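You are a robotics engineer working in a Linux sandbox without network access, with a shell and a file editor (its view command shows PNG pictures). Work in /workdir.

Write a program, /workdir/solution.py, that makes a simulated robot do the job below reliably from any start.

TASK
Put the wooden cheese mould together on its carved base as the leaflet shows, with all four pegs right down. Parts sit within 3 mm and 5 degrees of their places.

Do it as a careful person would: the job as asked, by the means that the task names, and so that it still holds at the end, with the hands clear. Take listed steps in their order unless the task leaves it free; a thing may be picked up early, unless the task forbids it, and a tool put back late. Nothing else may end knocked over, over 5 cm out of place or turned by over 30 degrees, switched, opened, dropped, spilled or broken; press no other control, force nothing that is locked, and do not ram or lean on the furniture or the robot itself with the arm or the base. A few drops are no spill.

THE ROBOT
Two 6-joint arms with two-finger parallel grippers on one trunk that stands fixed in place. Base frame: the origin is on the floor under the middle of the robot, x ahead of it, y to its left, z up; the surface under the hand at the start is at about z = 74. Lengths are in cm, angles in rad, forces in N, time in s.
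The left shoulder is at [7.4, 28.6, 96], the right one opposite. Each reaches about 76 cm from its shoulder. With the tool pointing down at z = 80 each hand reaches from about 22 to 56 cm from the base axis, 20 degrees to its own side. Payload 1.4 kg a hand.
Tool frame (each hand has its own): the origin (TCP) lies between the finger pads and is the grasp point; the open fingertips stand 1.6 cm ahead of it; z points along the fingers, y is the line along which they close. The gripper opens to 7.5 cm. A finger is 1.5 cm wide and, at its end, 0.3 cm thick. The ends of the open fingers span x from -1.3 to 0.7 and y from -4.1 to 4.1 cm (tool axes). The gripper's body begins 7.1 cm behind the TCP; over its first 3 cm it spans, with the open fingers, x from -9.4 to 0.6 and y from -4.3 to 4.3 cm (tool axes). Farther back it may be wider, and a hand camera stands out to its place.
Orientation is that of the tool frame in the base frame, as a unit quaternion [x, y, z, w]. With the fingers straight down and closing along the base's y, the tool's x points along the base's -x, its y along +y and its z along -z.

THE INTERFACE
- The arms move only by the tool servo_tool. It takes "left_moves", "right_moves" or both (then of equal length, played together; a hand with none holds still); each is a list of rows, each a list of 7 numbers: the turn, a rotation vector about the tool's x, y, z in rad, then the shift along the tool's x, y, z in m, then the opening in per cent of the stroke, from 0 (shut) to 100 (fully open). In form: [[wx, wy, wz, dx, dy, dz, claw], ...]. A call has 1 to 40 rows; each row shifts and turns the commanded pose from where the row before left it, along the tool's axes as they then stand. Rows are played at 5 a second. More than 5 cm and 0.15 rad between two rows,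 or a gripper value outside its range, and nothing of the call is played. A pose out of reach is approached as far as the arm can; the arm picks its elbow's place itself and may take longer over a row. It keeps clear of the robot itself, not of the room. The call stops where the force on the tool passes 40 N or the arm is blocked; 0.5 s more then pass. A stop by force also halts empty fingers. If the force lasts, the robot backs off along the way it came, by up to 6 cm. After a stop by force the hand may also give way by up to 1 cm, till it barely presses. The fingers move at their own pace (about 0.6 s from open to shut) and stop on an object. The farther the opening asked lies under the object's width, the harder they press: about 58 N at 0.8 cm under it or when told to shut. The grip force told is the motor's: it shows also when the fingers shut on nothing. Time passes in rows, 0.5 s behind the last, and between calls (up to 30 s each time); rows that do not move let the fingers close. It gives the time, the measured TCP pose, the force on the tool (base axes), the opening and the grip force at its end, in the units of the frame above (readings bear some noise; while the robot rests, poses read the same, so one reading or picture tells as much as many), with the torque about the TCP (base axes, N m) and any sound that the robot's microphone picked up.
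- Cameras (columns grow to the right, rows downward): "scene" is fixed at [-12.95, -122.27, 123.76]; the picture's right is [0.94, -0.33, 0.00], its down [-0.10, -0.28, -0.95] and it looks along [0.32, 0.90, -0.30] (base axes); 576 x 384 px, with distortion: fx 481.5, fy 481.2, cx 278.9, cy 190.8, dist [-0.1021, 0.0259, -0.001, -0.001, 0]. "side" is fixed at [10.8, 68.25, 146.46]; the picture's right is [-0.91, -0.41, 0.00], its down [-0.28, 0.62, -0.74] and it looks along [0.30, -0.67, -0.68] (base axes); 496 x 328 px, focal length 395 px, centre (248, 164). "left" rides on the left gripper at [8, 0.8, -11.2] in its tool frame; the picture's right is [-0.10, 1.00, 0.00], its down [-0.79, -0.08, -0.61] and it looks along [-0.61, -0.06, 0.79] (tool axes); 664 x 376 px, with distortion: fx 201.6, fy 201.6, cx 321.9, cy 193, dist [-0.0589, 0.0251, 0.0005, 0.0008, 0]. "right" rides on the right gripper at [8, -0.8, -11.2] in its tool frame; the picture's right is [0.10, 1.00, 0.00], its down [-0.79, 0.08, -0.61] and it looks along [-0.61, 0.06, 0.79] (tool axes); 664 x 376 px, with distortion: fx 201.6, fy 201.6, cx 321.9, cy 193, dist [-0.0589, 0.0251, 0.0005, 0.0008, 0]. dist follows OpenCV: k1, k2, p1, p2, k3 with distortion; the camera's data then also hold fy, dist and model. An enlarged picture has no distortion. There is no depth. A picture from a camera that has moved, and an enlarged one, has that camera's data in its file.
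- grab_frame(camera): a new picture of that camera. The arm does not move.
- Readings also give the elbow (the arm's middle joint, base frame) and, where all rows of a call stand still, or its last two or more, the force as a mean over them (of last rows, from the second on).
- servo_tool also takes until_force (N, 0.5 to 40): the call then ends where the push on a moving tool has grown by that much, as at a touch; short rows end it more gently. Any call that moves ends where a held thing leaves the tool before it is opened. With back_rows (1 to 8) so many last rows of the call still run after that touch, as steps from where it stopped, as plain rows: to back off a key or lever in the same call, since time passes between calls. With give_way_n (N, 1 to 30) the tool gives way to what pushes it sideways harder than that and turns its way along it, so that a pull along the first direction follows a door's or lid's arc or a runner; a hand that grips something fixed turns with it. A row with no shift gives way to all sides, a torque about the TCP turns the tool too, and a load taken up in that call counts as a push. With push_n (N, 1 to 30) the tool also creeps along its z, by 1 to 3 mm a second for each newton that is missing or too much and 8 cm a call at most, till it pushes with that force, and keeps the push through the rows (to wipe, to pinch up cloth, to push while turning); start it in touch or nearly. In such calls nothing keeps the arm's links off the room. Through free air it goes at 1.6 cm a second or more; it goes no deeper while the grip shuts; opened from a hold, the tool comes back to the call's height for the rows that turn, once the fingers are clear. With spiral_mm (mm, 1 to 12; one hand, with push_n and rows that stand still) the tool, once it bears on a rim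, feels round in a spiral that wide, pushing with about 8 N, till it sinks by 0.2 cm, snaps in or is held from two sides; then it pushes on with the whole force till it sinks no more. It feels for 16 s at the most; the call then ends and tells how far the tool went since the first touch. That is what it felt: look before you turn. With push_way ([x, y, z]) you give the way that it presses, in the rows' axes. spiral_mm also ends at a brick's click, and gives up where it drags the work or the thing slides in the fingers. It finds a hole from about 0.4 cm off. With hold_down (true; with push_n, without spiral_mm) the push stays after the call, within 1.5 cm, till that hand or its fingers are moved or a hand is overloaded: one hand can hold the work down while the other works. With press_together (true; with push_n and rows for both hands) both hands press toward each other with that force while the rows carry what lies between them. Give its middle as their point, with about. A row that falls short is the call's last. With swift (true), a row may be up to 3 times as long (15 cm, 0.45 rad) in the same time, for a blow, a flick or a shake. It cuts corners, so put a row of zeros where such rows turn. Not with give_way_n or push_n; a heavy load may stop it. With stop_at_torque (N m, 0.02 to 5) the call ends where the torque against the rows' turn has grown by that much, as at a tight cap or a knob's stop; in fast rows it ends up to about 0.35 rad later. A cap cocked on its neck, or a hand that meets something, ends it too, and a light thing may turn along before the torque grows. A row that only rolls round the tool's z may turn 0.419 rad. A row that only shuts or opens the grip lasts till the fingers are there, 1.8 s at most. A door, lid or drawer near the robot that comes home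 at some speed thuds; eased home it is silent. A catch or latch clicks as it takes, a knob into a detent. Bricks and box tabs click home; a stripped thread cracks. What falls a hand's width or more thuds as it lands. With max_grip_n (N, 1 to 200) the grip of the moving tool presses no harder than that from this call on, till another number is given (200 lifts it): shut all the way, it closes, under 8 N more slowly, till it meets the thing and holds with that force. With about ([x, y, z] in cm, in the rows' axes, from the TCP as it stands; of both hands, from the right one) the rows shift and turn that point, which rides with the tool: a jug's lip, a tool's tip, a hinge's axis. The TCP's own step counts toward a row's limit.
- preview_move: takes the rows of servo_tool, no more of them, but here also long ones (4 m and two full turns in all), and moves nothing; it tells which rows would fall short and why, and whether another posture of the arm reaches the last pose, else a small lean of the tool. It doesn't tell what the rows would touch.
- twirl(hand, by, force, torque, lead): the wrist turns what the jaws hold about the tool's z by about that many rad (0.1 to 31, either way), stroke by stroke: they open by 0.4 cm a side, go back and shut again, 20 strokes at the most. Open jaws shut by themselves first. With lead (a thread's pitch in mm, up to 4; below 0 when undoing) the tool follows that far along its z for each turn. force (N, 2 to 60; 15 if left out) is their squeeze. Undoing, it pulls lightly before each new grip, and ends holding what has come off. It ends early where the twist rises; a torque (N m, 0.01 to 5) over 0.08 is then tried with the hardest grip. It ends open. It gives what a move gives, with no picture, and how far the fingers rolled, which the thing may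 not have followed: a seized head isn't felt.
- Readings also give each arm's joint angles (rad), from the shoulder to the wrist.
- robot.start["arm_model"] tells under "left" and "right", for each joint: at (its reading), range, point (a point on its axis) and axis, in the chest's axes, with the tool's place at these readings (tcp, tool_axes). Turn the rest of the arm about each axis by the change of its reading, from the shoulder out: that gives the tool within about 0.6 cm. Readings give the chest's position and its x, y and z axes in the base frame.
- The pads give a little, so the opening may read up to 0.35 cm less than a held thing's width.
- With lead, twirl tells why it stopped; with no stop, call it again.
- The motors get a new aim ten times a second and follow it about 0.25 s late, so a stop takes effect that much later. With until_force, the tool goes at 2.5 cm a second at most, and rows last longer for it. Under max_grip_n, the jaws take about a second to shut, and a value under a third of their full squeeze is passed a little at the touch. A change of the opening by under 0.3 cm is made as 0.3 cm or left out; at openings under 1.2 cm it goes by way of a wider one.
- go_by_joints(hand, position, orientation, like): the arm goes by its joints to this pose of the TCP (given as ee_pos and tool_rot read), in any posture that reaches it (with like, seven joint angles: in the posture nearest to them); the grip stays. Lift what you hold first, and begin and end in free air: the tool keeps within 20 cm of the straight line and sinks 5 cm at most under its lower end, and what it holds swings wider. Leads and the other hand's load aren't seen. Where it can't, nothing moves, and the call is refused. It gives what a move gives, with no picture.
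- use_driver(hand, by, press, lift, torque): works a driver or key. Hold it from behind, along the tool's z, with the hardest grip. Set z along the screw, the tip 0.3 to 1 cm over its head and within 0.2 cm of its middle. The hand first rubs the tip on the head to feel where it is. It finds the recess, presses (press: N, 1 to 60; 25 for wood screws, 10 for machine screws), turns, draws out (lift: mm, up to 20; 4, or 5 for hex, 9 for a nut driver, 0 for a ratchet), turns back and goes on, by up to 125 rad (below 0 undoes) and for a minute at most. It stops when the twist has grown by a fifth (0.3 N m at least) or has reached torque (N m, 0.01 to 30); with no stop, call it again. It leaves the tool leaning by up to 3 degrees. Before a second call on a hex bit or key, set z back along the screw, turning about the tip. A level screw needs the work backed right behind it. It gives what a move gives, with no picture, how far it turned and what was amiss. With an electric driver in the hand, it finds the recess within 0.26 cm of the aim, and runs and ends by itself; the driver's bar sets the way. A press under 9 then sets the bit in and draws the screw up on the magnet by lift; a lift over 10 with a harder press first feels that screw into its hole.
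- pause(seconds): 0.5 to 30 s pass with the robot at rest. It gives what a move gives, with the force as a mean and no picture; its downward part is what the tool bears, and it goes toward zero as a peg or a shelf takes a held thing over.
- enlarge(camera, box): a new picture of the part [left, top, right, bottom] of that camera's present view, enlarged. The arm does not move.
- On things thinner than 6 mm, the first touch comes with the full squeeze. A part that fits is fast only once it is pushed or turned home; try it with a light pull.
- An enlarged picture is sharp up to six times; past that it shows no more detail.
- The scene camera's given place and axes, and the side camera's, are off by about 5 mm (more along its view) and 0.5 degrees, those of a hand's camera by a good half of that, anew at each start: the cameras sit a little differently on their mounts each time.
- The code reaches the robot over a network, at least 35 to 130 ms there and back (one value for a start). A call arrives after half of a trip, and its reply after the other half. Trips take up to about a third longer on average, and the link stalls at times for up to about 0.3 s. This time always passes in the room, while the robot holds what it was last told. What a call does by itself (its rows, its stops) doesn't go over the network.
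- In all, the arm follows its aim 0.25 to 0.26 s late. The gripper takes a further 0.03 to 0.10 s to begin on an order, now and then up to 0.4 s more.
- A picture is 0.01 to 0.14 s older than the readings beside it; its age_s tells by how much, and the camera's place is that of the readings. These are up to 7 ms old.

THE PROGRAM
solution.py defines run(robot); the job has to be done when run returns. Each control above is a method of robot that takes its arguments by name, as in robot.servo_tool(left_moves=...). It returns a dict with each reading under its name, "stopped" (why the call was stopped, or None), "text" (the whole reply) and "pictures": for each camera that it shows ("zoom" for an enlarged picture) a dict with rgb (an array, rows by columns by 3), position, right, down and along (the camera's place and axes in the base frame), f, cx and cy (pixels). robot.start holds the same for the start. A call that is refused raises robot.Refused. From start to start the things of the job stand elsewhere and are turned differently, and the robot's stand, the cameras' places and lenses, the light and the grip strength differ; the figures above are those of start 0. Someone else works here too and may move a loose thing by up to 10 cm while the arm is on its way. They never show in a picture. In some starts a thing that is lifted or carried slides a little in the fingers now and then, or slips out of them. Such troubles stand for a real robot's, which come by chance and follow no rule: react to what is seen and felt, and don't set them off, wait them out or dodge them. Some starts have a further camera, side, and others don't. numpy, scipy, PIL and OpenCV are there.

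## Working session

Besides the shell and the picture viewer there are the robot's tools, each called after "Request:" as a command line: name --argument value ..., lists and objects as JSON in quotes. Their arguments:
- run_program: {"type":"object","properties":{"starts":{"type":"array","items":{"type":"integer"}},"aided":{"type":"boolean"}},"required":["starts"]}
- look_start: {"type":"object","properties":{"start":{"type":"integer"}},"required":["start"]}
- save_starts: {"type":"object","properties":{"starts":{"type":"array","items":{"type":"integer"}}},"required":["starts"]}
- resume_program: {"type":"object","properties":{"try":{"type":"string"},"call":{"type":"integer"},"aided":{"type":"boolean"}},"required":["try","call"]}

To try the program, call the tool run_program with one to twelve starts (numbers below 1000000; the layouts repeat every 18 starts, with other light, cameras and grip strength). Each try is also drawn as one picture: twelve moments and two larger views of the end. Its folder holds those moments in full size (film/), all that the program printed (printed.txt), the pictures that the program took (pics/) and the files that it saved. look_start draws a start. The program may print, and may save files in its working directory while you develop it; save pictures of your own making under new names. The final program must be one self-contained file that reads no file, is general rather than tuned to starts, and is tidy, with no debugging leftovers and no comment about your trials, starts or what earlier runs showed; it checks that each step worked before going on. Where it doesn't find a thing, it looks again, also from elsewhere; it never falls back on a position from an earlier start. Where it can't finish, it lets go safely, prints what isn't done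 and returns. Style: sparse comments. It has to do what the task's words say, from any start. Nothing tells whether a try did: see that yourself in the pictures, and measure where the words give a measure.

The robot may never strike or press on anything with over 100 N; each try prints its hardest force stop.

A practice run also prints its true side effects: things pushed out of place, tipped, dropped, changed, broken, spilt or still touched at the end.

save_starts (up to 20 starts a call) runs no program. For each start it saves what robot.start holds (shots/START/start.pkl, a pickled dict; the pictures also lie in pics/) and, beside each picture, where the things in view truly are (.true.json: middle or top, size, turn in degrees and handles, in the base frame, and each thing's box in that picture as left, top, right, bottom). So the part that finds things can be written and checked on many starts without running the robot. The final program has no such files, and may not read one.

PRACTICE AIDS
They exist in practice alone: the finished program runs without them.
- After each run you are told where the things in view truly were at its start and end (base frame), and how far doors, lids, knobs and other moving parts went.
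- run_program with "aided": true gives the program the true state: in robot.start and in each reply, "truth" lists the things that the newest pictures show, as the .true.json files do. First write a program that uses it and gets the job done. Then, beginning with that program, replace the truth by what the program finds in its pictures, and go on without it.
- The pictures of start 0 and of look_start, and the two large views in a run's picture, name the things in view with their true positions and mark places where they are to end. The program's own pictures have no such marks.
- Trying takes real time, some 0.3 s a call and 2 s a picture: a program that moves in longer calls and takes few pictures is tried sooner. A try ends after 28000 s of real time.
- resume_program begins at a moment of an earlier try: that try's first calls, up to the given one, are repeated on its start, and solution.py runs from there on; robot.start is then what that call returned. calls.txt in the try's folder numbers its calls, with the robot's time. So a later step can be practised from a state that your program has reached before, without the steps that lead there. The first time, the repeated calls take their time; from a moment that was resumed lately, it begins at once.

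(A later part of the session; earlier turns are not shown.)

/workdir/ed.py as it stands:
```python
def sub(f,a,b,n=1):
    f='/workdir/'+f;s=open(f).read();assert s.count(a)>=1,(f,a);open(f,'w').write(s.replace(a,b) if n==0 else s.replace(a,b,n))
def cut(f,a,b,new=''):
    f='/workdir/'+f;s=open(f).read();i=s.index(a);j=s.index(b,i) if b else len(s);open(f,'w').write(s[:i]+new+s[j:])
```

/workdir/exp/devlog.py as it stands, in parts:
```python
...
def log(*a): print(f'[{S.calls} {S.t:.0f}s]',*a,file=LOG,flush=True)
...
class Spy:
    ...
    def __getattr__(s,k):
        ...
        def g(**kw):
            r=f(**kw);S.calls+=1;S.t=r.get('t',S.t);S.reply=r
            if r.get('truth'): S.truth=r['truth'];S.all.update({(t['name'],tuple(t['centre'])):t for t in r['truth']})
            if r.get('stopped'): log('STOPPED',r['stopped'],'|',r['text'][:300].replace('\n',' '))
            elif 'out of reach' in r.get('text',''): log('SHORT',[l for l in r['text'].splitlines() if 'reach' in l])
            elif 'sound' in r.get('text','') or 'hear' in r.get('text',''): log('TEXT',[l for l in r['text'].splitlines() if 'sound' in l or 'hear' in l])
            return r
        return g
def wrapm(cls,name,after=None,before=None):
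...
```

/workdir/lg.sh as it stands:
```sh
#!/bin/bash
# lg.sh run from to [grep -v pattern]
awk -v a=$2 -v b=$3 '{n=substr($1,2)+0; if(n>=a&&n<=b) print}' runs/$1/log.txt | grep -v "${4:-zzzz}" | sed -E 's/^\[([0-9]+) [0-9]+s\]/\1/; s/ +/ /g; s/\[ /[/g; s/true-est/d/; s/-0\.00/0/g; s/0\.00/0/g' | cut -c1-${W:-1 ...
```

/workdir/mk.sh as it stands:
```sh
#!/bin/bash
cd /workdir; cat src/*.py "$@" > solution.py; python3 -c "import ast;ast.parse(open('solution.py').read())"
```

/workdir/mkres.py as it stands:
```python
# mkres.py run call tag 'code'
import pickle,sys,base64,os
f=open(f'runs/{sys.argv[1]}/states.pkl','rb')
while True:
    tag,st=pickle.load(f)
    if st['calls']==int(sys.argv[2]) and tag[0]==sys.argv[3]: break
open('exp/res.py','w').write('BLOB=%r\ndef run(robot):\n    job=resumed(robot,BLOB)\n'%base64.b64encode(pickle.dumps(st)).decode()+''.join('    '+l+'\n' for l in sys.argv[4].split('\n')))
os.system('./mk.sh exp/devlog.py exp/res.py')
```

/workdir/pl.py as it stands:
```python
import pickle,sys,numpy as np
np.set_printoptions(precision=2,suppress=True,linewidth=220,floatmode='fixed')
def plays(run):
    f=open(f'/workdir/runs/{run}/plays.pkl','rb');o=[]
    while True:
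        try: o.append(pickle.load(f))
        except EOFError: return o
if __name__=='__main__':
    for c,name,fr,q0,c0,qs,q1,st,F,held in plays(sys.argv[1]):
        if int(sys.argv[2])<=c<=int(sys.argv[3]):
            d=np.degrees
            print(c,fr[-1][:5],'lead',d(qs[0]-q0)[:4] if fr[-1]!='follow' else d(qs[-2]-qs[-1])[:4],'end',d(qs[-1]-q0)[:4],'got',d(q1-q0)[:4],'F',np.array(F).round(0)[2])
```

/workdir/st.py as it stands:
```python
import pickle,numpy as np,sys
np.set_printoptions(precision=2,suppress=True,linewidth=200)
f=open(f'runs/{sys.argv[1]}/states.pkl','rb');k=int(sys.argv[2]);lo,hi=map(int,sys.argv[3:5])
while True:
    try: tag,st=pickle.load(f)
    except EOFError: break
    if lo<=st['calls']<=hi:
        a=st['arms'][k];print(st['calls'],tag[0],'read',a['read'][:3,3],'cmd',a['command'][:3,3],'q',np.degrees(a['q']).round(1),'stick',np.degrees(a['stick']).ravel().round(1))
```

```bash
cd /workdir && grep -A3 REJOIN runs/041_start46/log.txt | cut -c1-260; python3 pl.py 041_start46 5 48; W=120 ./lg.sh 041_start46 5 62 '\]        *\(tenon\|peg\|slott\)' | grep -E "settle" | sed 's/ d .*//'; W=130 ./lg.sh 039_start46 140 152 '\]        *\(tenon\|peg\|slott\)';  python3 st.py 039_start46 1 140 156 | cut -c1-120
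```

```text
[5 804s] REJOIN [ 0.01 -0.02 -0.00 -0.00  0.00 -0.00] t: 804.0
left_ee_pos: [23.86, 44.11, 97.79]
left_tool_rot: [-0.296, 0.954, -0.002, 0.041]
left_force: [-0.6, -0.9, -0.4]
6 follo lead [-0.59 -1.57  0.86 -0.71] end [-11.53  12.19 -38.93  23.20] got [-11.48  13.14 -39.59  23.59] F 0.0
8 follo lead [ 0.47 -1.57  0.86 -0.71] end [ 0.19 -0.94  5.57 -6.43] got [ 0.12 -0.19  5.40 -6.31] F 1.0
10 nudge lead [ 0.00  0.00  0.00 -1.67] end [ 0.00  0.00  0.00 -0.72] got [-0.13  0.09 -0.09 -0.81] F -0.0
11 nudge lead [0.00 0.00 0.00 0.00] end [0.00 0.00 0.00 0.00] got [-0.05 -0.02  0.05 -0.07] F 0.0
12 sink lead [0.00 2.19 0.00 0.00] end [0.00 1.46 0.00 0.00] got [0.07 1.09 0.03 0.05] F 1.0
13 press lead [-0.05  0.44  0.48 -0.47] end [-0.00  0.62  2.03 -1.73] got [ 0.03 -0.22  0.49 -0.35] F 6.0
14 relax lead [-0.02  0.51  0.92 -0.83] end [0.00 0.00 0.00 0.00] got [-0.01 -0.02 -0.09  0.08] F 2.0
16 sink lead [ 0.00 -2.09  0.00  0.00] end [ 0.00 -1.91  0.00  0.00] got [ 0.09 -1.33  0.12  0.02] F 0.0
17 follo lead [-0.59 -1.57  0.86 -0.75] end [ -2.84 -10.81  19.35  -8.22] got [ -2.89 -10.09  19.36  -8.36] F -0.0
18 follo lead [ 0.13 -0.43  0.86 -0.75] end [ 0.05 -0.17  3.84 -4.26] got [-0.06  0.03  3.63 -4.24] F 0.0
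20 nudge lead [ 0.00  2.55  0.00 -1.76] end [ 0.00  0.36  0.00 -0.76] got [ 0.03  1.27 -0.04 -0.88] F -0.0
21 nudge lead [ 0.00 -2.73  0.00  0.00] end [ 0.00 -0.64  0.00  0.00] got [ 0.03 -0.26  0.04 -0.08] F -0.0
22 nudge lead [ 0.00 -2.81  0.00  0.00] end [ 0.00 -0.45  0.00  0.00] got [ 0.04 -0.01 -0.01 -0.00] F 0.0
23 nudge lead [ 0.00 -2.98  0.00  0.00] end [ 0.00 -0.44  0.00  0.00] got [-0.02 -0.55  0.00  0.02] F -0.0
25 nudge lead [ 0.00 -4.26  0.00 -2.06] end [ 0.00 -0.29  0.00 -0.32] got [-0.02 -0.32  0.24 -0.27] F -1.0
26 nudge lead [ 0.00  0.00  0.00 -1.97] end [ 0.00  0.00  0.00 -0.24] got [ 0.00  0.01  0.21 -0.29] F -0.0
27 nudge lead [ 0.00 -4.16  0.00 -1.75] end [ 0.00 -0.24  0.00 -0.13] got [-0.03 -0.43  0.08 -0.11] F -0.0
28 nudge lead [ 0.00  0.00  0.00 -1.69] end [ 0.00  0.00  0.00 -0.08] got [ 0.02  0.06 -0.03  0.01] F 1.0
29 nudge lead [ 0.00  0.00  0.00 -1.78] end [ 0.00  0.00  0.00 -0.06] got [-0.05  0.01  0.00 -0.01] F -2.0
31 nudge lead [ 0.00  0.00  0.00 -2.37] end [ 0.00  0.00  0.00 -0.35] got [-0.04  0.02  0.00 -0.07] F -1.0
32 nudge lead [ 0.00  0.00  0.00 -2.43] end [ 0.00  0.00  0.00 -0.28] got [ 0.06  0.00 -0.00 -0.01] F -0.0
33 nudge lead [ 0.00  0.00  0.00 -2.54] end [ 0.00  0.00  0.00 -0.27] got [-0.06 -0.00  0.00  0.00] F -0.0
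34 nudge lead [ 0.00  0.00  0.00 -2.59] end [ 0.00  0.00  0.00 -0.27] got [ 0.01 -0.05  0.09 -0.11] F -1.0
35 nudge lead [ 0.00  0.00  0.00 -2.54] end [ 0.00  0.00  0.00 -0.24] got [-0.00  0.06 -0.10  0.09] F -1.0
37 nudge lead [ 0.00 -3.95  0.00 -2.57] end [ 0.00 -0.19  0.00 -0.26] got [-0.01 -0.07  0.09 -0.10] F -1.0
38 nudge lead [ 0.00  0.00  0.00 -2.53] end [ 0.00  0.00  0.00 -0.23] got [-0.00  0.03  0.09 -0.10] F -0.0
39 nudge lead [ 0.00 -4.13  0.00 -2.50] end [ 0.00 -0.25  0.00 -0.21] got [-0.02 -0.06  0.01 -0.01] F -1.0
40 nudge lead [ 0.00 -4.20  0.00 -2.49] end [ 0.00 -0.20  0.00 -0.21] got [ 0.08 -0.13  0.23 -0.17] F -0.0
41 nudge lead [ 0.00 -2.78  0.00  0.00] end [ 0.00 -0.16  0.00  0.00] got [-0.00  0.00  0.15 -0.02] F -0.0
42 sink lead [0.00 1.92 0.00 0.00] end [0.00 1.33 0.00 0.00] got [ 0.03  0.38  0.02 -0.08] F 3.0
43 press lead [-0.02  1.15  0.45 -0.35] end [-0.00  1.77  1.85 -1.66] got [ 0.02  0.03  0.33 -0.33] F 6.0
44 press lead [-0.02  1.98  1.73 -1.45] end [ 0.00  2.70  2.36 -1.81] got [-0.03  0.00  0.68 -0.42] F 8.0
45 relax lead [ 0.02  1.62  1.01 -0.84] end [0.00 0.00 0.00 0.00] got [-0.04 -0.10 -0.08  0.04] F 4.0
47 press lead [ 0.03  1.14  0.86 -0.56] end [ 0.00  4.24  3.20 -2.13] got [ 0.05  0.17  0.77 -0.62] F 13.0
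48 relax lead [-0.03  2.44  1.45 -0.91] end [0.00 0.00 0.00 0.00] got [-0.02 -0.20 -0.08  0.01] F 5.0
11 settle True 2 [-0.26 -0.14 -0.85] [-0.43 -0.28 -0.35]
23 settle True 4 [-0.10 -0.10 -0.41] [-0.86 0.14 -0.02]
29 settle False 5 [-0.15 -0.02 -0.47] [-1.78 1.32 0.36]
35 settle False 5 [0.01 0.06 -0.31] [-2.15 1.82 0.61]
41 settle False 5 [0.06 0.03 -0.18] [-2.35 2.00 -0.53]
140 look left base 0.97 [50.60 -5.23 71.37] err [-0.60] [1.96 3.61] f 347 
140 look left base 0.96 [50.59 -5.22 71.36] err [-0.59] [1.97 3.67] f 347 ASKEW
140 faults ['t0.4', 't0.5']
140 MOVE slotted wall [59.46 -28.74] seat [-5.80 0] risk 1.3 right skew 0 hold [-1.85 0 4.91] tilt 30 yaw -19
143 look right slotted wall 0.99 [59.52 -29.19 -60.38] err [-0.10] [0.37 -0.36] f 352 
144 slide miss [0.21 0.01 0.18] [-0.30 -0.16 -0.11] F [-0.9, -0.3, -0.2]
145 look right slotted wall 0.99 [59.57 -29.14 -60.33] err [-0.09] [0.52 -0.45] f 338 
146 settle True 1 [-0.19 -0.04 0.35] [-0.64 1.13 -0.07]
147 slide miss [0.05 0.01 -0.16] [-0.57 0.61 -0.08] F [-2.8, -0.5, 0.3]
148 claw 0 1.54
149 slide miss [0.81 0.09 1.70] [0.26 -1.93 -0.03] F [1.0, 1.1, -1.5]
149 >> put_slotted
151 look right base 0.92 [50.85 -4.51 69.92] err [-0.03] [0.94 -0.26] f 283 
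151 HELD slott 0.98 [-12.91 0.17 6.66 -0.20 1.33 -88.63] d [0.11 0.25 0.04] grip [-1.91 0.01 5.10]
152 slide miss [0.50 0.08 0.51] [-0.21 -0.89 -0.50] F [0.0, 0.4, -0.1]
140 look read [ 24.03 -43.98  97.26] cmd [ 24.   -44.    97.23] q [-37.3  -0.6 106.7  73.2   0.1   3. ] stick [0.7 1.4 1
140 look read [ 24.03 -43.98  97.26] cmd [ 24.   -44.    97.23] q [-37.3  -0.6 106.7  73.2   0.1   3. ] stick [0.7 1.4 1
140 move read [ 24.03 -43.98  97.26] cmd [ 24.   -44.    97.23] q [-37.3  -0.6 106.7  73.2   0.1   3. ] stick [0.7 1.4 1
143 look read [ 58.16 -26.91  84.78] cmd [ 58.54 -27.14  85.14] q [  7.8  55.   54.4  58.  -27.1 -64.4] stick [0.7 1.4 1
145 look read [ 58.39 -27.59  82.03] cmd [ 58.61 -27.58  82.21] q [  7.2  57.7  55.8  54.6 -27.5 -64.4] stick [0.7 1.4 1
149 put_slotted read [ 57.74 -27.69  80.98] cmd [ 58.55 -27.59  82.68] q [  7.2  57.9  57.6  53.9 -27.5 -64.4] stick [0.
151 look read [ 44.58 -15.98  85.84] cmd [ 45.05 -15.79  86.36] q [ 24.4  23.9 105.   30.  -20.2 -38.8] stick [0.7 1.4 1
153 look read [ 44.9  -14.11  81.03] cmd [ 45.4  -14.03  81.53] q [ 26.8  31.1 106.3  22.2 -21.6 -42. ] stick [0.7 1.4 1
```

```bash
cd /workdir && python3 - <<'EOF'
from ed import *
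cut('exp/devlog.py',"            if r.get('stopped'): log","            return r\n","""            odd=[l for l in r.get('text','').splitlines() if not l.startswith(('t:','left_','right_','chest','truth')) and k not in ('enlarge','grab_frame')]
            if odd: log('TEXT',k,' | '.join(odd)[:420])
""")
EOF
python3 mkres.py 039_start46 140 move 'def stop(self,*a): raise Trouble("enough")
wrapm(Job,"put_slotted",None,stop)
with contextlib.suppress(Trouble): job.fill(SLOTTED,job.free_seats(SLOTTED))
print(S.reply["text"][:900])'
```

```text
(no output)
```

Request:
resume_program --try "039_start46" --call 140 --aided true

```text
start 46: the program ran to its end; ended at 273 s after 17 calls; force stops 0; side effects: mould side is still touched; picture: runs/042_start46/film.png
truly, at the start (base frame, cm): carved mould base middle [58.5, -2.3, 75.0], turned -111.0 degrees; tenon wall middle [41.7, 24.9, 77.0], turned -100.0 degrees; slotted wall middle [49.1, 35.7, 77.0], turned 162.0 degrees; tenon wall middle [42.7, -26.8, 77.0], turned 47.0 degrees; slotted wall middle [59.5, -29.0, 77.0], turned 29.0 degrees; mould peg middle [34.7, 9.6, 78.0], turned -86.0 degrees; mould peg middle [34.9, 5.6, 78.0], turned -86.0 degrees; mould peg middle [35.2, 1.6, 78.0], turned -86.0 degrees; mould peg middle [35.5, -2.4, 78.0], turned -86.0 degrees; peg block middle [35.1, 3.6, 75.6], turned -86.0 degrees
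truly, at the end (base frame, cm): carved mould base middle [50.9, -4.6, 75.0], turned -110.0 degrees; tenon wall middle [45.5, -2.5, 78.4], turned 70.0 degrees; slotted wall middle [49.1, 35.7, 77.0], turned 162.0 degrees; tenon wall middle [56.3, -6.7, 78.4], turned 70.0 degrees; slotted wall middle [58.8, -29.1, 79.1], turned 29.0 degrees; mould peg middle [34.7, 9.6, 78.0], turned -86.0 degrees; mould peg middle [34.9, 5.6, 78.0], turned -86.0 degrees; mould peg middle [35.2, 1.6, 78.0], turned -86.0 degrees; mould peg middle [35.5, -2.4, 78.0], turned -86.0 degrees; peg block middle [35.1, 3.6, 75.6], turned -86.0 degrees; leaflet middle [84.2, 4.1, 87.3], turned -89.0 degrees
t: 273.0
left_ee_pos: [23.91, 44.08, 97.79]
left_tool_rot: [-0.296, 0.954, -0.003, 0.04]
left_force: [0.0, -0.5, 0.0]
left_ft_torque: [0.03, -0.03, 0.0]
left_finger_gap: 3.23
left_gripper_force: 0.0
left_joint angles: [-0.677, -0.068, 0.0, 1.89, 1.248, 1.536, -0.075]
left_elbow: [6.19, 30.1, 122.3]
right_ee_pos: [57.93, -27.48, 81.24]
right_tool_rot: [0.481, 0.839, -0.142, 0.211]
right_force: [-0.7, -0.6, -1.3]
right_ft_torque: [0.01, 0.0, -0.01]
right_finger_gap: 1.57
right_gripper_force: 54.0
right_joint angles: [0.129, 1.026, 0.0, 0.963, 0.972, 2.054, 1.126]
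right_elbow: [30.4, -26.8, 109.7]
right joints allow a turn about the tool's z of: [0.873, -3.316]
chest position: [-0.01, 0.0, 95.98]
chest axes: [[1.0, 0.0, 0.0], [0.0, 1.0, 0.0], [0.0, 0.0, 1.0]]
```

```bash
cd /workdir && W=330 ./lg.sh 042_start46 1 40 '\]        *\(tenon\|peg\|slott\)' | tail -22; python3 pl.py 042_start46 1 48
```

```text
4 MOVE slotted wall [59.46 -28.74] seat [-5.80 0] risk 1.3 right skew 0 hold [-1.85 0 4.91] tilt 30 yaw -19
5 TEXT servo_tool left joints allow a turn about the tool's z of: [2.094, -2.269]
6 TEXT servo_tool right joints allow a turn about the tool's z of: [0.873, -3.316]
7 look right slotted wall 0.96 [59.58 -29.20 -60.59] err [0] [0.58 -0.61] f 357 
8 TEXT servo_tool right joints allow a turn about the tool's z of: [0.873, -3.316]
8 slide miss [-0.24 -0.12 -0.37] [-0.85 0.95 -0.36] F [0.3, 0.3, 0.6]
9 look right slotted wall 0.96 [59.57 -29.03 -60.39] err [-0.04] [0.57 -0.63] f 346 
10 TEXT servo_tool right joints allow a turn about the tool's z of: [0.873, -3.316]
11 TEXT servo_tool right joints allow a turn about the tool's z of: [0.873, -3.316]
12 TEXT servo_tool right joints allow a turn about the tool's z of: [0.873, -3.316]
13 TEXT servo_tool right joints allow a turn about the tool's z of: [0.873, -3.316]
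14 TEXT servo_tool right joints allow a turn about the tool's z of: [0.873, -3.316]
14 settle False 5 [0.26 -0.08 0.55] [-0.78 0.32 -0.36]
15 TEXT servo_tool right joints allow a turn about the tool's z of: [0.873, -3.316]
15 slide miss [-0.04 -0.13 -0.13] [-0.47 0.21 -0.26] F [-0.3, -0.3, -0.1]
16 TEXT servo_tool right joints allow a turn about the tool's z of: [0.873, -3.316]
16 claw 0 1.57
17 TEXT servo_tool right joints allow a turn about the tool's z of: [0.873, -3.316]
17 slide miss [0.77 0.13 1.34] [0.30 -1.73 -0.04] F [-0.7, -0.6, -1.3]
17 TROUBLE enough
5 follo lead [ 0.52 -1.51  0.86  0.54] end [ 79.21 -46.87  43.50  22.75] got [ 79.46 -47.38  43.37  22.81] F 1.0
6 follo lead [ 0.73  1.26  0.86 -0.86] end [ 45.00  56.21 -54.15 -14.30] got [ 45.00  55.49 -52.85 -15.25] F -0.0
8 follo lead [-0.52  1.26 -0.86 -0.86] end [-0.39  3.98 -0.59 -1.77] got [-0.54  3.02  0.41 -3.04] F 1.0
10 nudge lead [0.00 3.11 0.00 1.68] end [0.00 0.38 0.00 0.38] got [-0.08  0.19  0.71  0.27] F 0.0
11 nudge lead [ 0.00  0.00  0.00 -1.63] end [ 0.00  0.00  0.00 -0.48] got [-0.00 -0.03  0.67 -1.62] F 1.0
12 nudge lead [ 0.00 -2.79  0.00  1.95] end [ 0.00 -0.44  0.00  0.50] got [-0.03 -0.29  0.85  0.04] F 1.0
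13 nudge lead [ 1.14 -2.01  0.00  0.00] end [ 0.16 -0.54  0.00  0.00] got [ 0.26 -0.09  0.18 -0.11] F -0.0
14 nudge lead [ 0.00 -2.28  0.00  0.00] end [ 0.00 -0.54  0.00  0.00] got [ 0.04 -0.14  0.20 -0.20] F -1.0
15 follo lead [ 0.34  1.32 -0.23 -0.77] end [ 0.14  3.30 -0.09 -2.61] got [ 0.12  2.93  0.28 -2.98] F -0.0
16 set_c lead [0.00 0.00 0.00 0.00] end [0.00 0.00 0.00 0.00] got [-0.06 -0.02  0.00  0.02] F 1.0
17 follo lead [ 0.00 -1.51 -0.86  0.64] end [ 0.00 -2.16 -3.95  6.11] got [-0.01 -1.67 -1.98  5.37] F -1.0
```

```bash
cd /workdir && wc -l src/*.py && cat src/a_base.py src/d_arm.py
```

```text
  113 src/a_base.py
  159 src/b_shapes.py
  251 src/c_fit.py
  196 src/d_arm.py
  164 src/e_world.py
  175 src/f_find.py
  146 src/g_plan.py
  474 src/h_job.py
    7 src/i_run.py
 1685 total
import contextlib
import copy
import functools
import itertools

import cv2
import numpy as np
from scipy.spatial import ConvexHull
from scipy.spatial.transform import Rotation as Rot

UP = np.array([0.0, 0.0, 1.0])
DEG = np.pi / 180


def pose(R=None, p=(0, 0, 0)):
    T = np.eye(4)
    if R is not None:
        T[:3, :3] = R
    T[:3, 3] = p
    return T


def inv(T):
    return pose(T[:3, :3].T, -T[:3, :3].T @ T[:3, 3])


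def rotm(v):
    return cv2.Rodrigues(np.asarray(v, float))[0]


def rotv(R):
    return Rot.from_matrix(R[:3, :3]).as_rotvec()


def shift(x=0.0, y=0.0, z=0.0):
    return pose(None, (x, y, z))


def turn(x=0.0, y=0.0, z=0.0):
    return pose(rotm((x, y, z)))


def flat(x, y, z, yaw):
    return pose(rotm((0, 0, yaw)), (x, y, z))


def yaw_of(T):
    return np.arctan2(T[1, 0], T[0, 0])


def apply(T, pts):
    return np.asarray(pts, float) @ T[:3, :3].T + T[:3, 3]


def wrap(a, period=2 * np.pi):
    return (a + period / 2) % period - period / 2


def between(A, B, t):
    return pose(A[:3, :3] @ rotm(rotv(inv(A) @ B) * t), A[:3, 3] + t * (B[:3, 3] - A[:3, 3]))


def offset(A, B):
    """Shift and turn from A to B, in world axes."""
    return np.r_[B[:3, 3] - A[:3, 3], rotv(B[:3, :3] @ A[:3, :3].T)]


def moved(T, d):
    return pose(rotm(d[3:]) @ T[:3, :3], T[:3, 3] + d[:3])


DOWN = turn(y=np.pi)

LOW = np.array([-2.58, -1.53, 0.035, -1.535, -1.535, -2.059])
HIGH = -LOW
HIGH[1:3] = 2.05, 3.05
UPPER, FORE, FORE_BEND = 26.4, np.hypot(24.5, 6.0), np.arctan2(6.0, 24.5)


def joints(side, T):
    """Azimuth, shoulder, elbow, wrist pitch, yaw and roll for tool poses; and the spare reach in cm."""
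    x, z = T[..., :3, 0], T[..., :3, 2]
    w = T[..., :3, 3] - 16.63 * z - 4.4 * x - (6.0, 30.0 * side, 96.0)
    az = np.arctan2(w[..., 1], w[..., 0])
    out = np.stack([np.cos(az), np.sin(az), 0 * az], -1)
    lean = np.arctan2((z * out).sum(-1), -z[..., 2])
    q5 = np.arcsin(np.clip(z[..., 1] * out[..., 0] - z[..., 0] * out[..., 1], -1, 1))
    fwd = np.cos(lean)[..., None] * out + np.sin(lean)[..., None] * UP
    q6 = np.arctan2((x * np.cross(z, fwd)).sum(-1), -(x * fwd).sum(-1))
    r = np.hypot(w[..., 0], w[..., 1]) - 2.0 - 7.4 * np.sin(lean)
    h = w[..., 2] + 7.4 * np.cos(lean)
    d = np.hypot(r, h)
    bend = np.arccos(np.clip((d * d - UPPER ** 2 - FORE ** 2) / (2 * UPPER * FORE), -1, 0.98))
    q2 = np.arctan2(r, h) - np.arctan2(FORE * np.sin(bend), UPPER + FORE * np.cos(bend))
    q3 = bend + FORE_BEND
    return np.stack([az, q2, q3, np.pi - lean - q2 - q3, q5, q6], -1), UPPER + FORE - d


def tool_pose(side, q):
    T = flat(6.0, 30.0 * side, 96.0, q[0]) @ shift(2.0) @ turn(y=q[1]) @ shift(z=UPPER) @ turn(y=q[2] - np.pi / 2)
    T = T @ shift(24.5, 0, 6.0) @ turn(y=q[3] - np.pi / 2) @ shift(z=-7.4) @ turn(x=q[4]) @ turn(z=q[5])
    return T @ shift(-4.4, 0, -16.63) @ DOWN


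def jacobian(side, q, point=(0, 0, 0)):
    at = tool_pose(side, q) @ shift(*point)
    return np.array([offset(at, tool_pose(side, q + d) @ shift(*point)) for d in np.eye(6) * 1e-3]).T * 1e3


def leeway(side, T):
    """How far tool poses lie inside the arm's reach, in about cm; below 0 they are out of it."""
    q, spare = joints(side, T)
    return np.minimum(spare, 20 * np.minimum(q - LOW, HIGH - q).min(-1))


# ---------------------------------------------------------------- one arm

class Trouble(Exception):
    """A step did not go as it should."""


# Per joint: how far the command must lead before it moves, and how much a small step scatters.
FRICTION = np.array([0.7, 1.8, 1.15, 0.8, 0.8, 0.85]) * DEG
SCATTER = np.array([0.12, 0.25, 0.3, 0.1, 0.07, 0.3]) * DEG
STIFFNESS = np.array([80, 80, 80, 10, 10, 10]) * 100.0
# How far a fit may move a held thing in the fingers.
LOOSE, FIRM = (0.15, 0.05, 0.2, 0.008, 0.04, 0.008), 0.0
ON_TIP, ON_EDGE = (0.15, 0.05, 0.01, 0.008, 0.05, 0), (0.25, 0.06, 0.01, 0.012, 0.002, 0.015)
IN_HOLE = (0.01, 0.02, 0.15, 0.004, 0.01, 0)
MOVING = np.array([[k >> j & 1 for j in range(6)] for k in range(1, 64)], float)


class Arm:
    """Poses given to it are true ones; `error` (in axes that swing with the arm) leads there from the readings."""

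    def __init__(self, robot, name):
        self.robot, self.name, self.side = robot, name, 1 if name == 'left' else -1
        self.take(robot.start)
        self.command = self.read
        self.lens = View(robot.start['pictures'][name])
        self.mount, self.calibrated = inv(self.read) @ self.lens.C, False
        self.error = np.zeros(6)
        self.claw = 100.0
        self.stick = FRICTION * [[1, 1.1, 1, 0.9, 0.9, 0.9], [1, 0.9, 1, 0.9, 1, 1]]
        self.held = self.grip = self.seat = None
        self.slack = FIRM

    def take(self, reply):
        signs = (-self.side, 1, 1, 1, self.side, self.side)
        q = (np.delete(reply[self.name + '_joint angles'], 2) - (0, 0, 0, 0, np.pi / 2, 0)) * signs
        T = pose(Rot.from_quat(reply[self.name + '_tool_rot']).as_matrix(), reply[self.name + '_ee_pos'])
        weight = np.repeat((0.07, 0.5), 3)
        J = jacobian(self.side, q) * weight[:, None]
        self.q = q + np.linalg.solve(J.T @ J + np.eye(6), J.T @ (offset(tool_pose(self.side, q), T) * weight))
        self.read, self.gap = tool_pose(self.side, self.q), reply[self.name + '_finger_gap']

    def swing(self, T):
        return np.kron(np.eye(2), rotm((0, 0, np.arctan2(T[1, 3] - 30 * self.side, T[0, 3] - 6))))

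    @property
    def T(self):
        return moved(self.read, self.swing(self.read) @ self.error)

    @property
    def camera(self):
        return self.T @ self.mount

    @property
    def load(self):
        """The held thing's pose."""
        return self.T @ self.grip

    def correct(self, T):
        self.error = self.swing(self.read).T @ offset(self.read, T)

    def angles(self, T):
        """The joint readings at which the tool truly is at T."""
        return joints(self.side, moved(T, -self.swing(T) @ self.error))[0]

    def play(self, qs):
        rows, poses, last = [], [], self.command
        for q in qs:
            goal = tool_pose(self.side, np.clip(q, LOW + (0, 0, FORE_BEND, 0, 0, 0), HIGH))
            if goal[0, 3] < 32:
                tries = goal + np.arange(0, 12, 0.1)[:, None, None] * (shift(1) - np.eye(4))
                goal = tries[np.argmax(clearance(tries, max(self.gap, 0.075 * self.claw), ROBOT) > 0.25)]
            d = offset(last, goal)
            n = int(max(np.linalg.norm(d[:3]) / 4.8, np.linalg.norm(d[3:]) / 0.145)) + 1
            for T in [between(last, goal, k / n) for k in range(1, n + 1)]:
                step = inv(last) @ T
                rows.append([*map(float, rotv(step)), *map(float, step[:3, 3] / 100), float(self.claw)])
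                poses.append(last := T)
        for i in range(0, len(rows), 40):
            reply = self.robot.servo_tool(**{self.name + '_moves': rows[i:i + 40]})
            self.take(reply)
            self.command = self.read if reply['stopped'] else poses[i:i + 40][-1]
            if self.held and not self.claw and self.gap < (0.3 if self.held.shape is BASE else 0.9):
                part, self.held = self.held, None
                raise Trouble(f'a {part.name} slipped out of the {self.name} hand')
            if reply['stopped']:
                raise Trouble(reply['stopped'])
            if 'out of reach' in reply['text']:
                self.rejoin()
                raise Trouble(f'the {self.name} arm fell short')

    def rejoin(self):
        """Sets the command to where the arm stands, after rows that were cut short."""
        self.command = self.read
        with contextlib.suppress(self.robot.Refused):
            self.take(self.robot.go_by_joints(hand=self.name, position=self.read[:3, 3].tolist(),
                                              orientation=Rot.from_matrix(self.read[:3, :3]).as_quat().tolist()))

    def follow(self, qs, strain=0.0):
        """Plays joint angles, each ahead by the friction that holds its joint back."""
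        qs = np.array(qs)
        lead, leads = np.zeros(6), []
        for step in np.diff(qs, axis=0, prepend=[self.q]):
            lead = np.clip(lead + 2.5 * step, -0.75 * self.stick[0], 0.75 * self.stick[1])
            leads.append(lead)
        qs = qs + strain
        self.play([*(qs + leads), *[qs[-1] + lead] * 2, qs[-1]])

    def stretch(self, A, B, pace, swing=False):
        """Poses from A to B, eased in and out: on a straight line, or by the joints."""
        qa, qb = joints(self.side, np.array([A, B]))[0]
        size = max(np.linalg.norm(B[:3, 3] - A[:3, 3]) / pace, np.abs(qb - qa).max() / 0.11 if swing else 0,
                   np.linalg.norm(rotv(inv(A) @ B)) / 0.11)
        t = np.arange(1, (n := int(1.25 * size) + 1) + 1) / n
        t = 0.5 * t + 0.25 * (1 - np.cos(np.pi * t))
        return [tool_pose(self.side, qa + s * (qb - qa)) if swing else between(A, B, s) for s in t]

    def slide(self, *goals, pace=1.5, force=np.zeros(3)):
        """Moves on straight lines, allowing for a force that the held thing's foot has to exert."""
        poses = [self.T, *goals]
        strain = force @ jacobian(self.side, self.q, self.grip[:3, 3])[:3] / STIFFNESS if self.held else 0.0
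        self.follow([self.angles(T) for A, B in zip(poses, poses[1:]) for T in self.stretch(A, B, pace)], strain)

    def settle(self, goal, point=(0, 0, 0), tol=(0.15, 0.15, 0.2, 0.02, 0.02, 0.02), axes=np.eye(4), above=0.0, tries=8,
               free=True):
        """Nudges the joints over their friction till the tool's `point` is within tol (along axes) of goal's,
        or that far above it on the arc along which the shoulder alone lowers it."""
        tol = np.asarray(tol, float)
        for left in range(tries, -1, -1):
            J = jacobian(self.side, self.q, point)
            miss = offset(self.T @ shift(*point), goal @ shift(*point))
            scale = np.kron(np.eye(2), axes[:3, :3].T) / tol[:, None]
            if above:
                scale = scale @ (np.eye(6) - np.outer(J[:, 1] / J[2, 1] - np.eye(6)[2], np.eye(6)[2]))
                miss += above * J[:, 1] / J[2, 1]
            miss, J = scale @ miss, scale @ J
            if np.abs(miss).max() < 1 or not left:
                return np.abs(miss).max() < 1
            A = J * MOVING[:, None]
            dq = np.linalg.solve(A.swapaxes(1, 2) @ A + np.diag(0.002 / SCATTER ** 2), (miss @ A)[..., None])[..., 0]
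            cost = ((dq @ J.T - miss) ** 2).sum(1) + 0.3 * ((A * (SCATTER + 0.25 * np.abs(dq))[:, None]) ** 2).sum((1, 2))
            self.nudge(dq[np.argmin(cost + 0.1 * MOVING.sum(1))], free)

    def nudge(self, dq, learn):
        q, way, moving = self.q, (dq > 0).astype(int), np.abs(dq) > 0.02 * DEG
        stick = self.stick[way, range(6)]
        if np.abs(dq).max() < 0.5 * DEG:
            self.play([q + moving * (1.5 * np.sign(dq) * stick + 1.6 * dq), q + dq])
        else:
            self.play([q + moving * (np.sign(dq) * stick + 0.8 * dq)] * 3 + [q + 0.8 * dq])
        got = (self.q - q) * np.sign(dq)
        lack = np.where(got < np.minimum(0.05 * DEG, 0.4 * np.abs(dq)), 0.1 * FRICTION, 0.5 * (np.abs(dq) - got))
        stick = stick + learn * moving * np.clip(lack, -0.15 * FRICTION, 0.15 * FRICTION)
        self.stick[way, range(6)] = np.clip(stick, 0.4 * FRICTION, 1.8 * FRICTION)

    def sink(self, depth):
        """Lowers the hand by the shoulder alone; friction holds the other joints where they are."""
        q, way = self.q, np.eye(6)[1]
        dq = -depth / jacobian(self.side, q)[2, 1]
        lead = np.sign(dq) * self.stick[int(dq > 0), 1]
        self.play([q + way * (lead + s * dq) for s in (0, 0.3, 0.6, 0.9, 0.9)] + [q + way * dq])

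    def rise(self, height):
        top = self.T[2, 3] + height
        for more in (0.4, 0.9, 1.5, 2.2):
            if top - self.T[2, 3] > 0.3:
                self.sink(self.T[2, 3] - top - more)

    def press(self, goal, newtons):
        """Eases the command to where the tool, held at goal, bears down so hard with the held thing's foot."""
        q, force = self.angles(goal), -newtons * UP
        J = jacobian(self.side, q, self.grip[:3, 3])
        way = np.linalg.solve(J, np.r_[-UP, 0, 0, 0])
        end = q + force @ J[:3] / STIFFNESS + np.clip(way, -0.6 * self.stick[0], 0.6 * self.stick[1])
        start = joints(self.side, self.command)[0]
        self.play([start + s * (end - start) for s in (0.25, 0.5, 0.75, 1, 1)])

    def relax(self):
        start = joints(self.side, self.command)[0]
        self.play([start + s * (self.q - start) for s in (0.4, 0.8, 1)])

    def set_claw(self, width):
        self.claw = float(np.clip(width / 7.5 * 100, 0, 100))
        self.play([self.q] * 4)

    def picture(self, pts=None):
        """A picture from the hand's camera; enlarged round pts (world) if given."""
        if pts is None:
            return View(self.robot.grab_frame(camera=self.name)['pictures'][self.name])
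        X = apply(inv(self.camera), pts)
        X[:, 2] = np.maximum(X[:, 2], np.maximum(0.5 * np.hypot(X[:, 0], X[:, 1]), 1))
        uv = cv2.projectPoints(X, np.zeros(3), np.zeros(3), self.lens.K, self.lens.dist)[0][:, 0]
        lo, hi = np.clip(uv.min(0), 0, self.lens.size - 60), np.clip(uv.max(0), 60, self.lens.size)
        frame = [int(v) for v in (*lo, *np.maximum(hi, lo + 40))]
        return View(self.robot.enlarge(camera=self.name, box=frame)['pictures']['zoom'])
```

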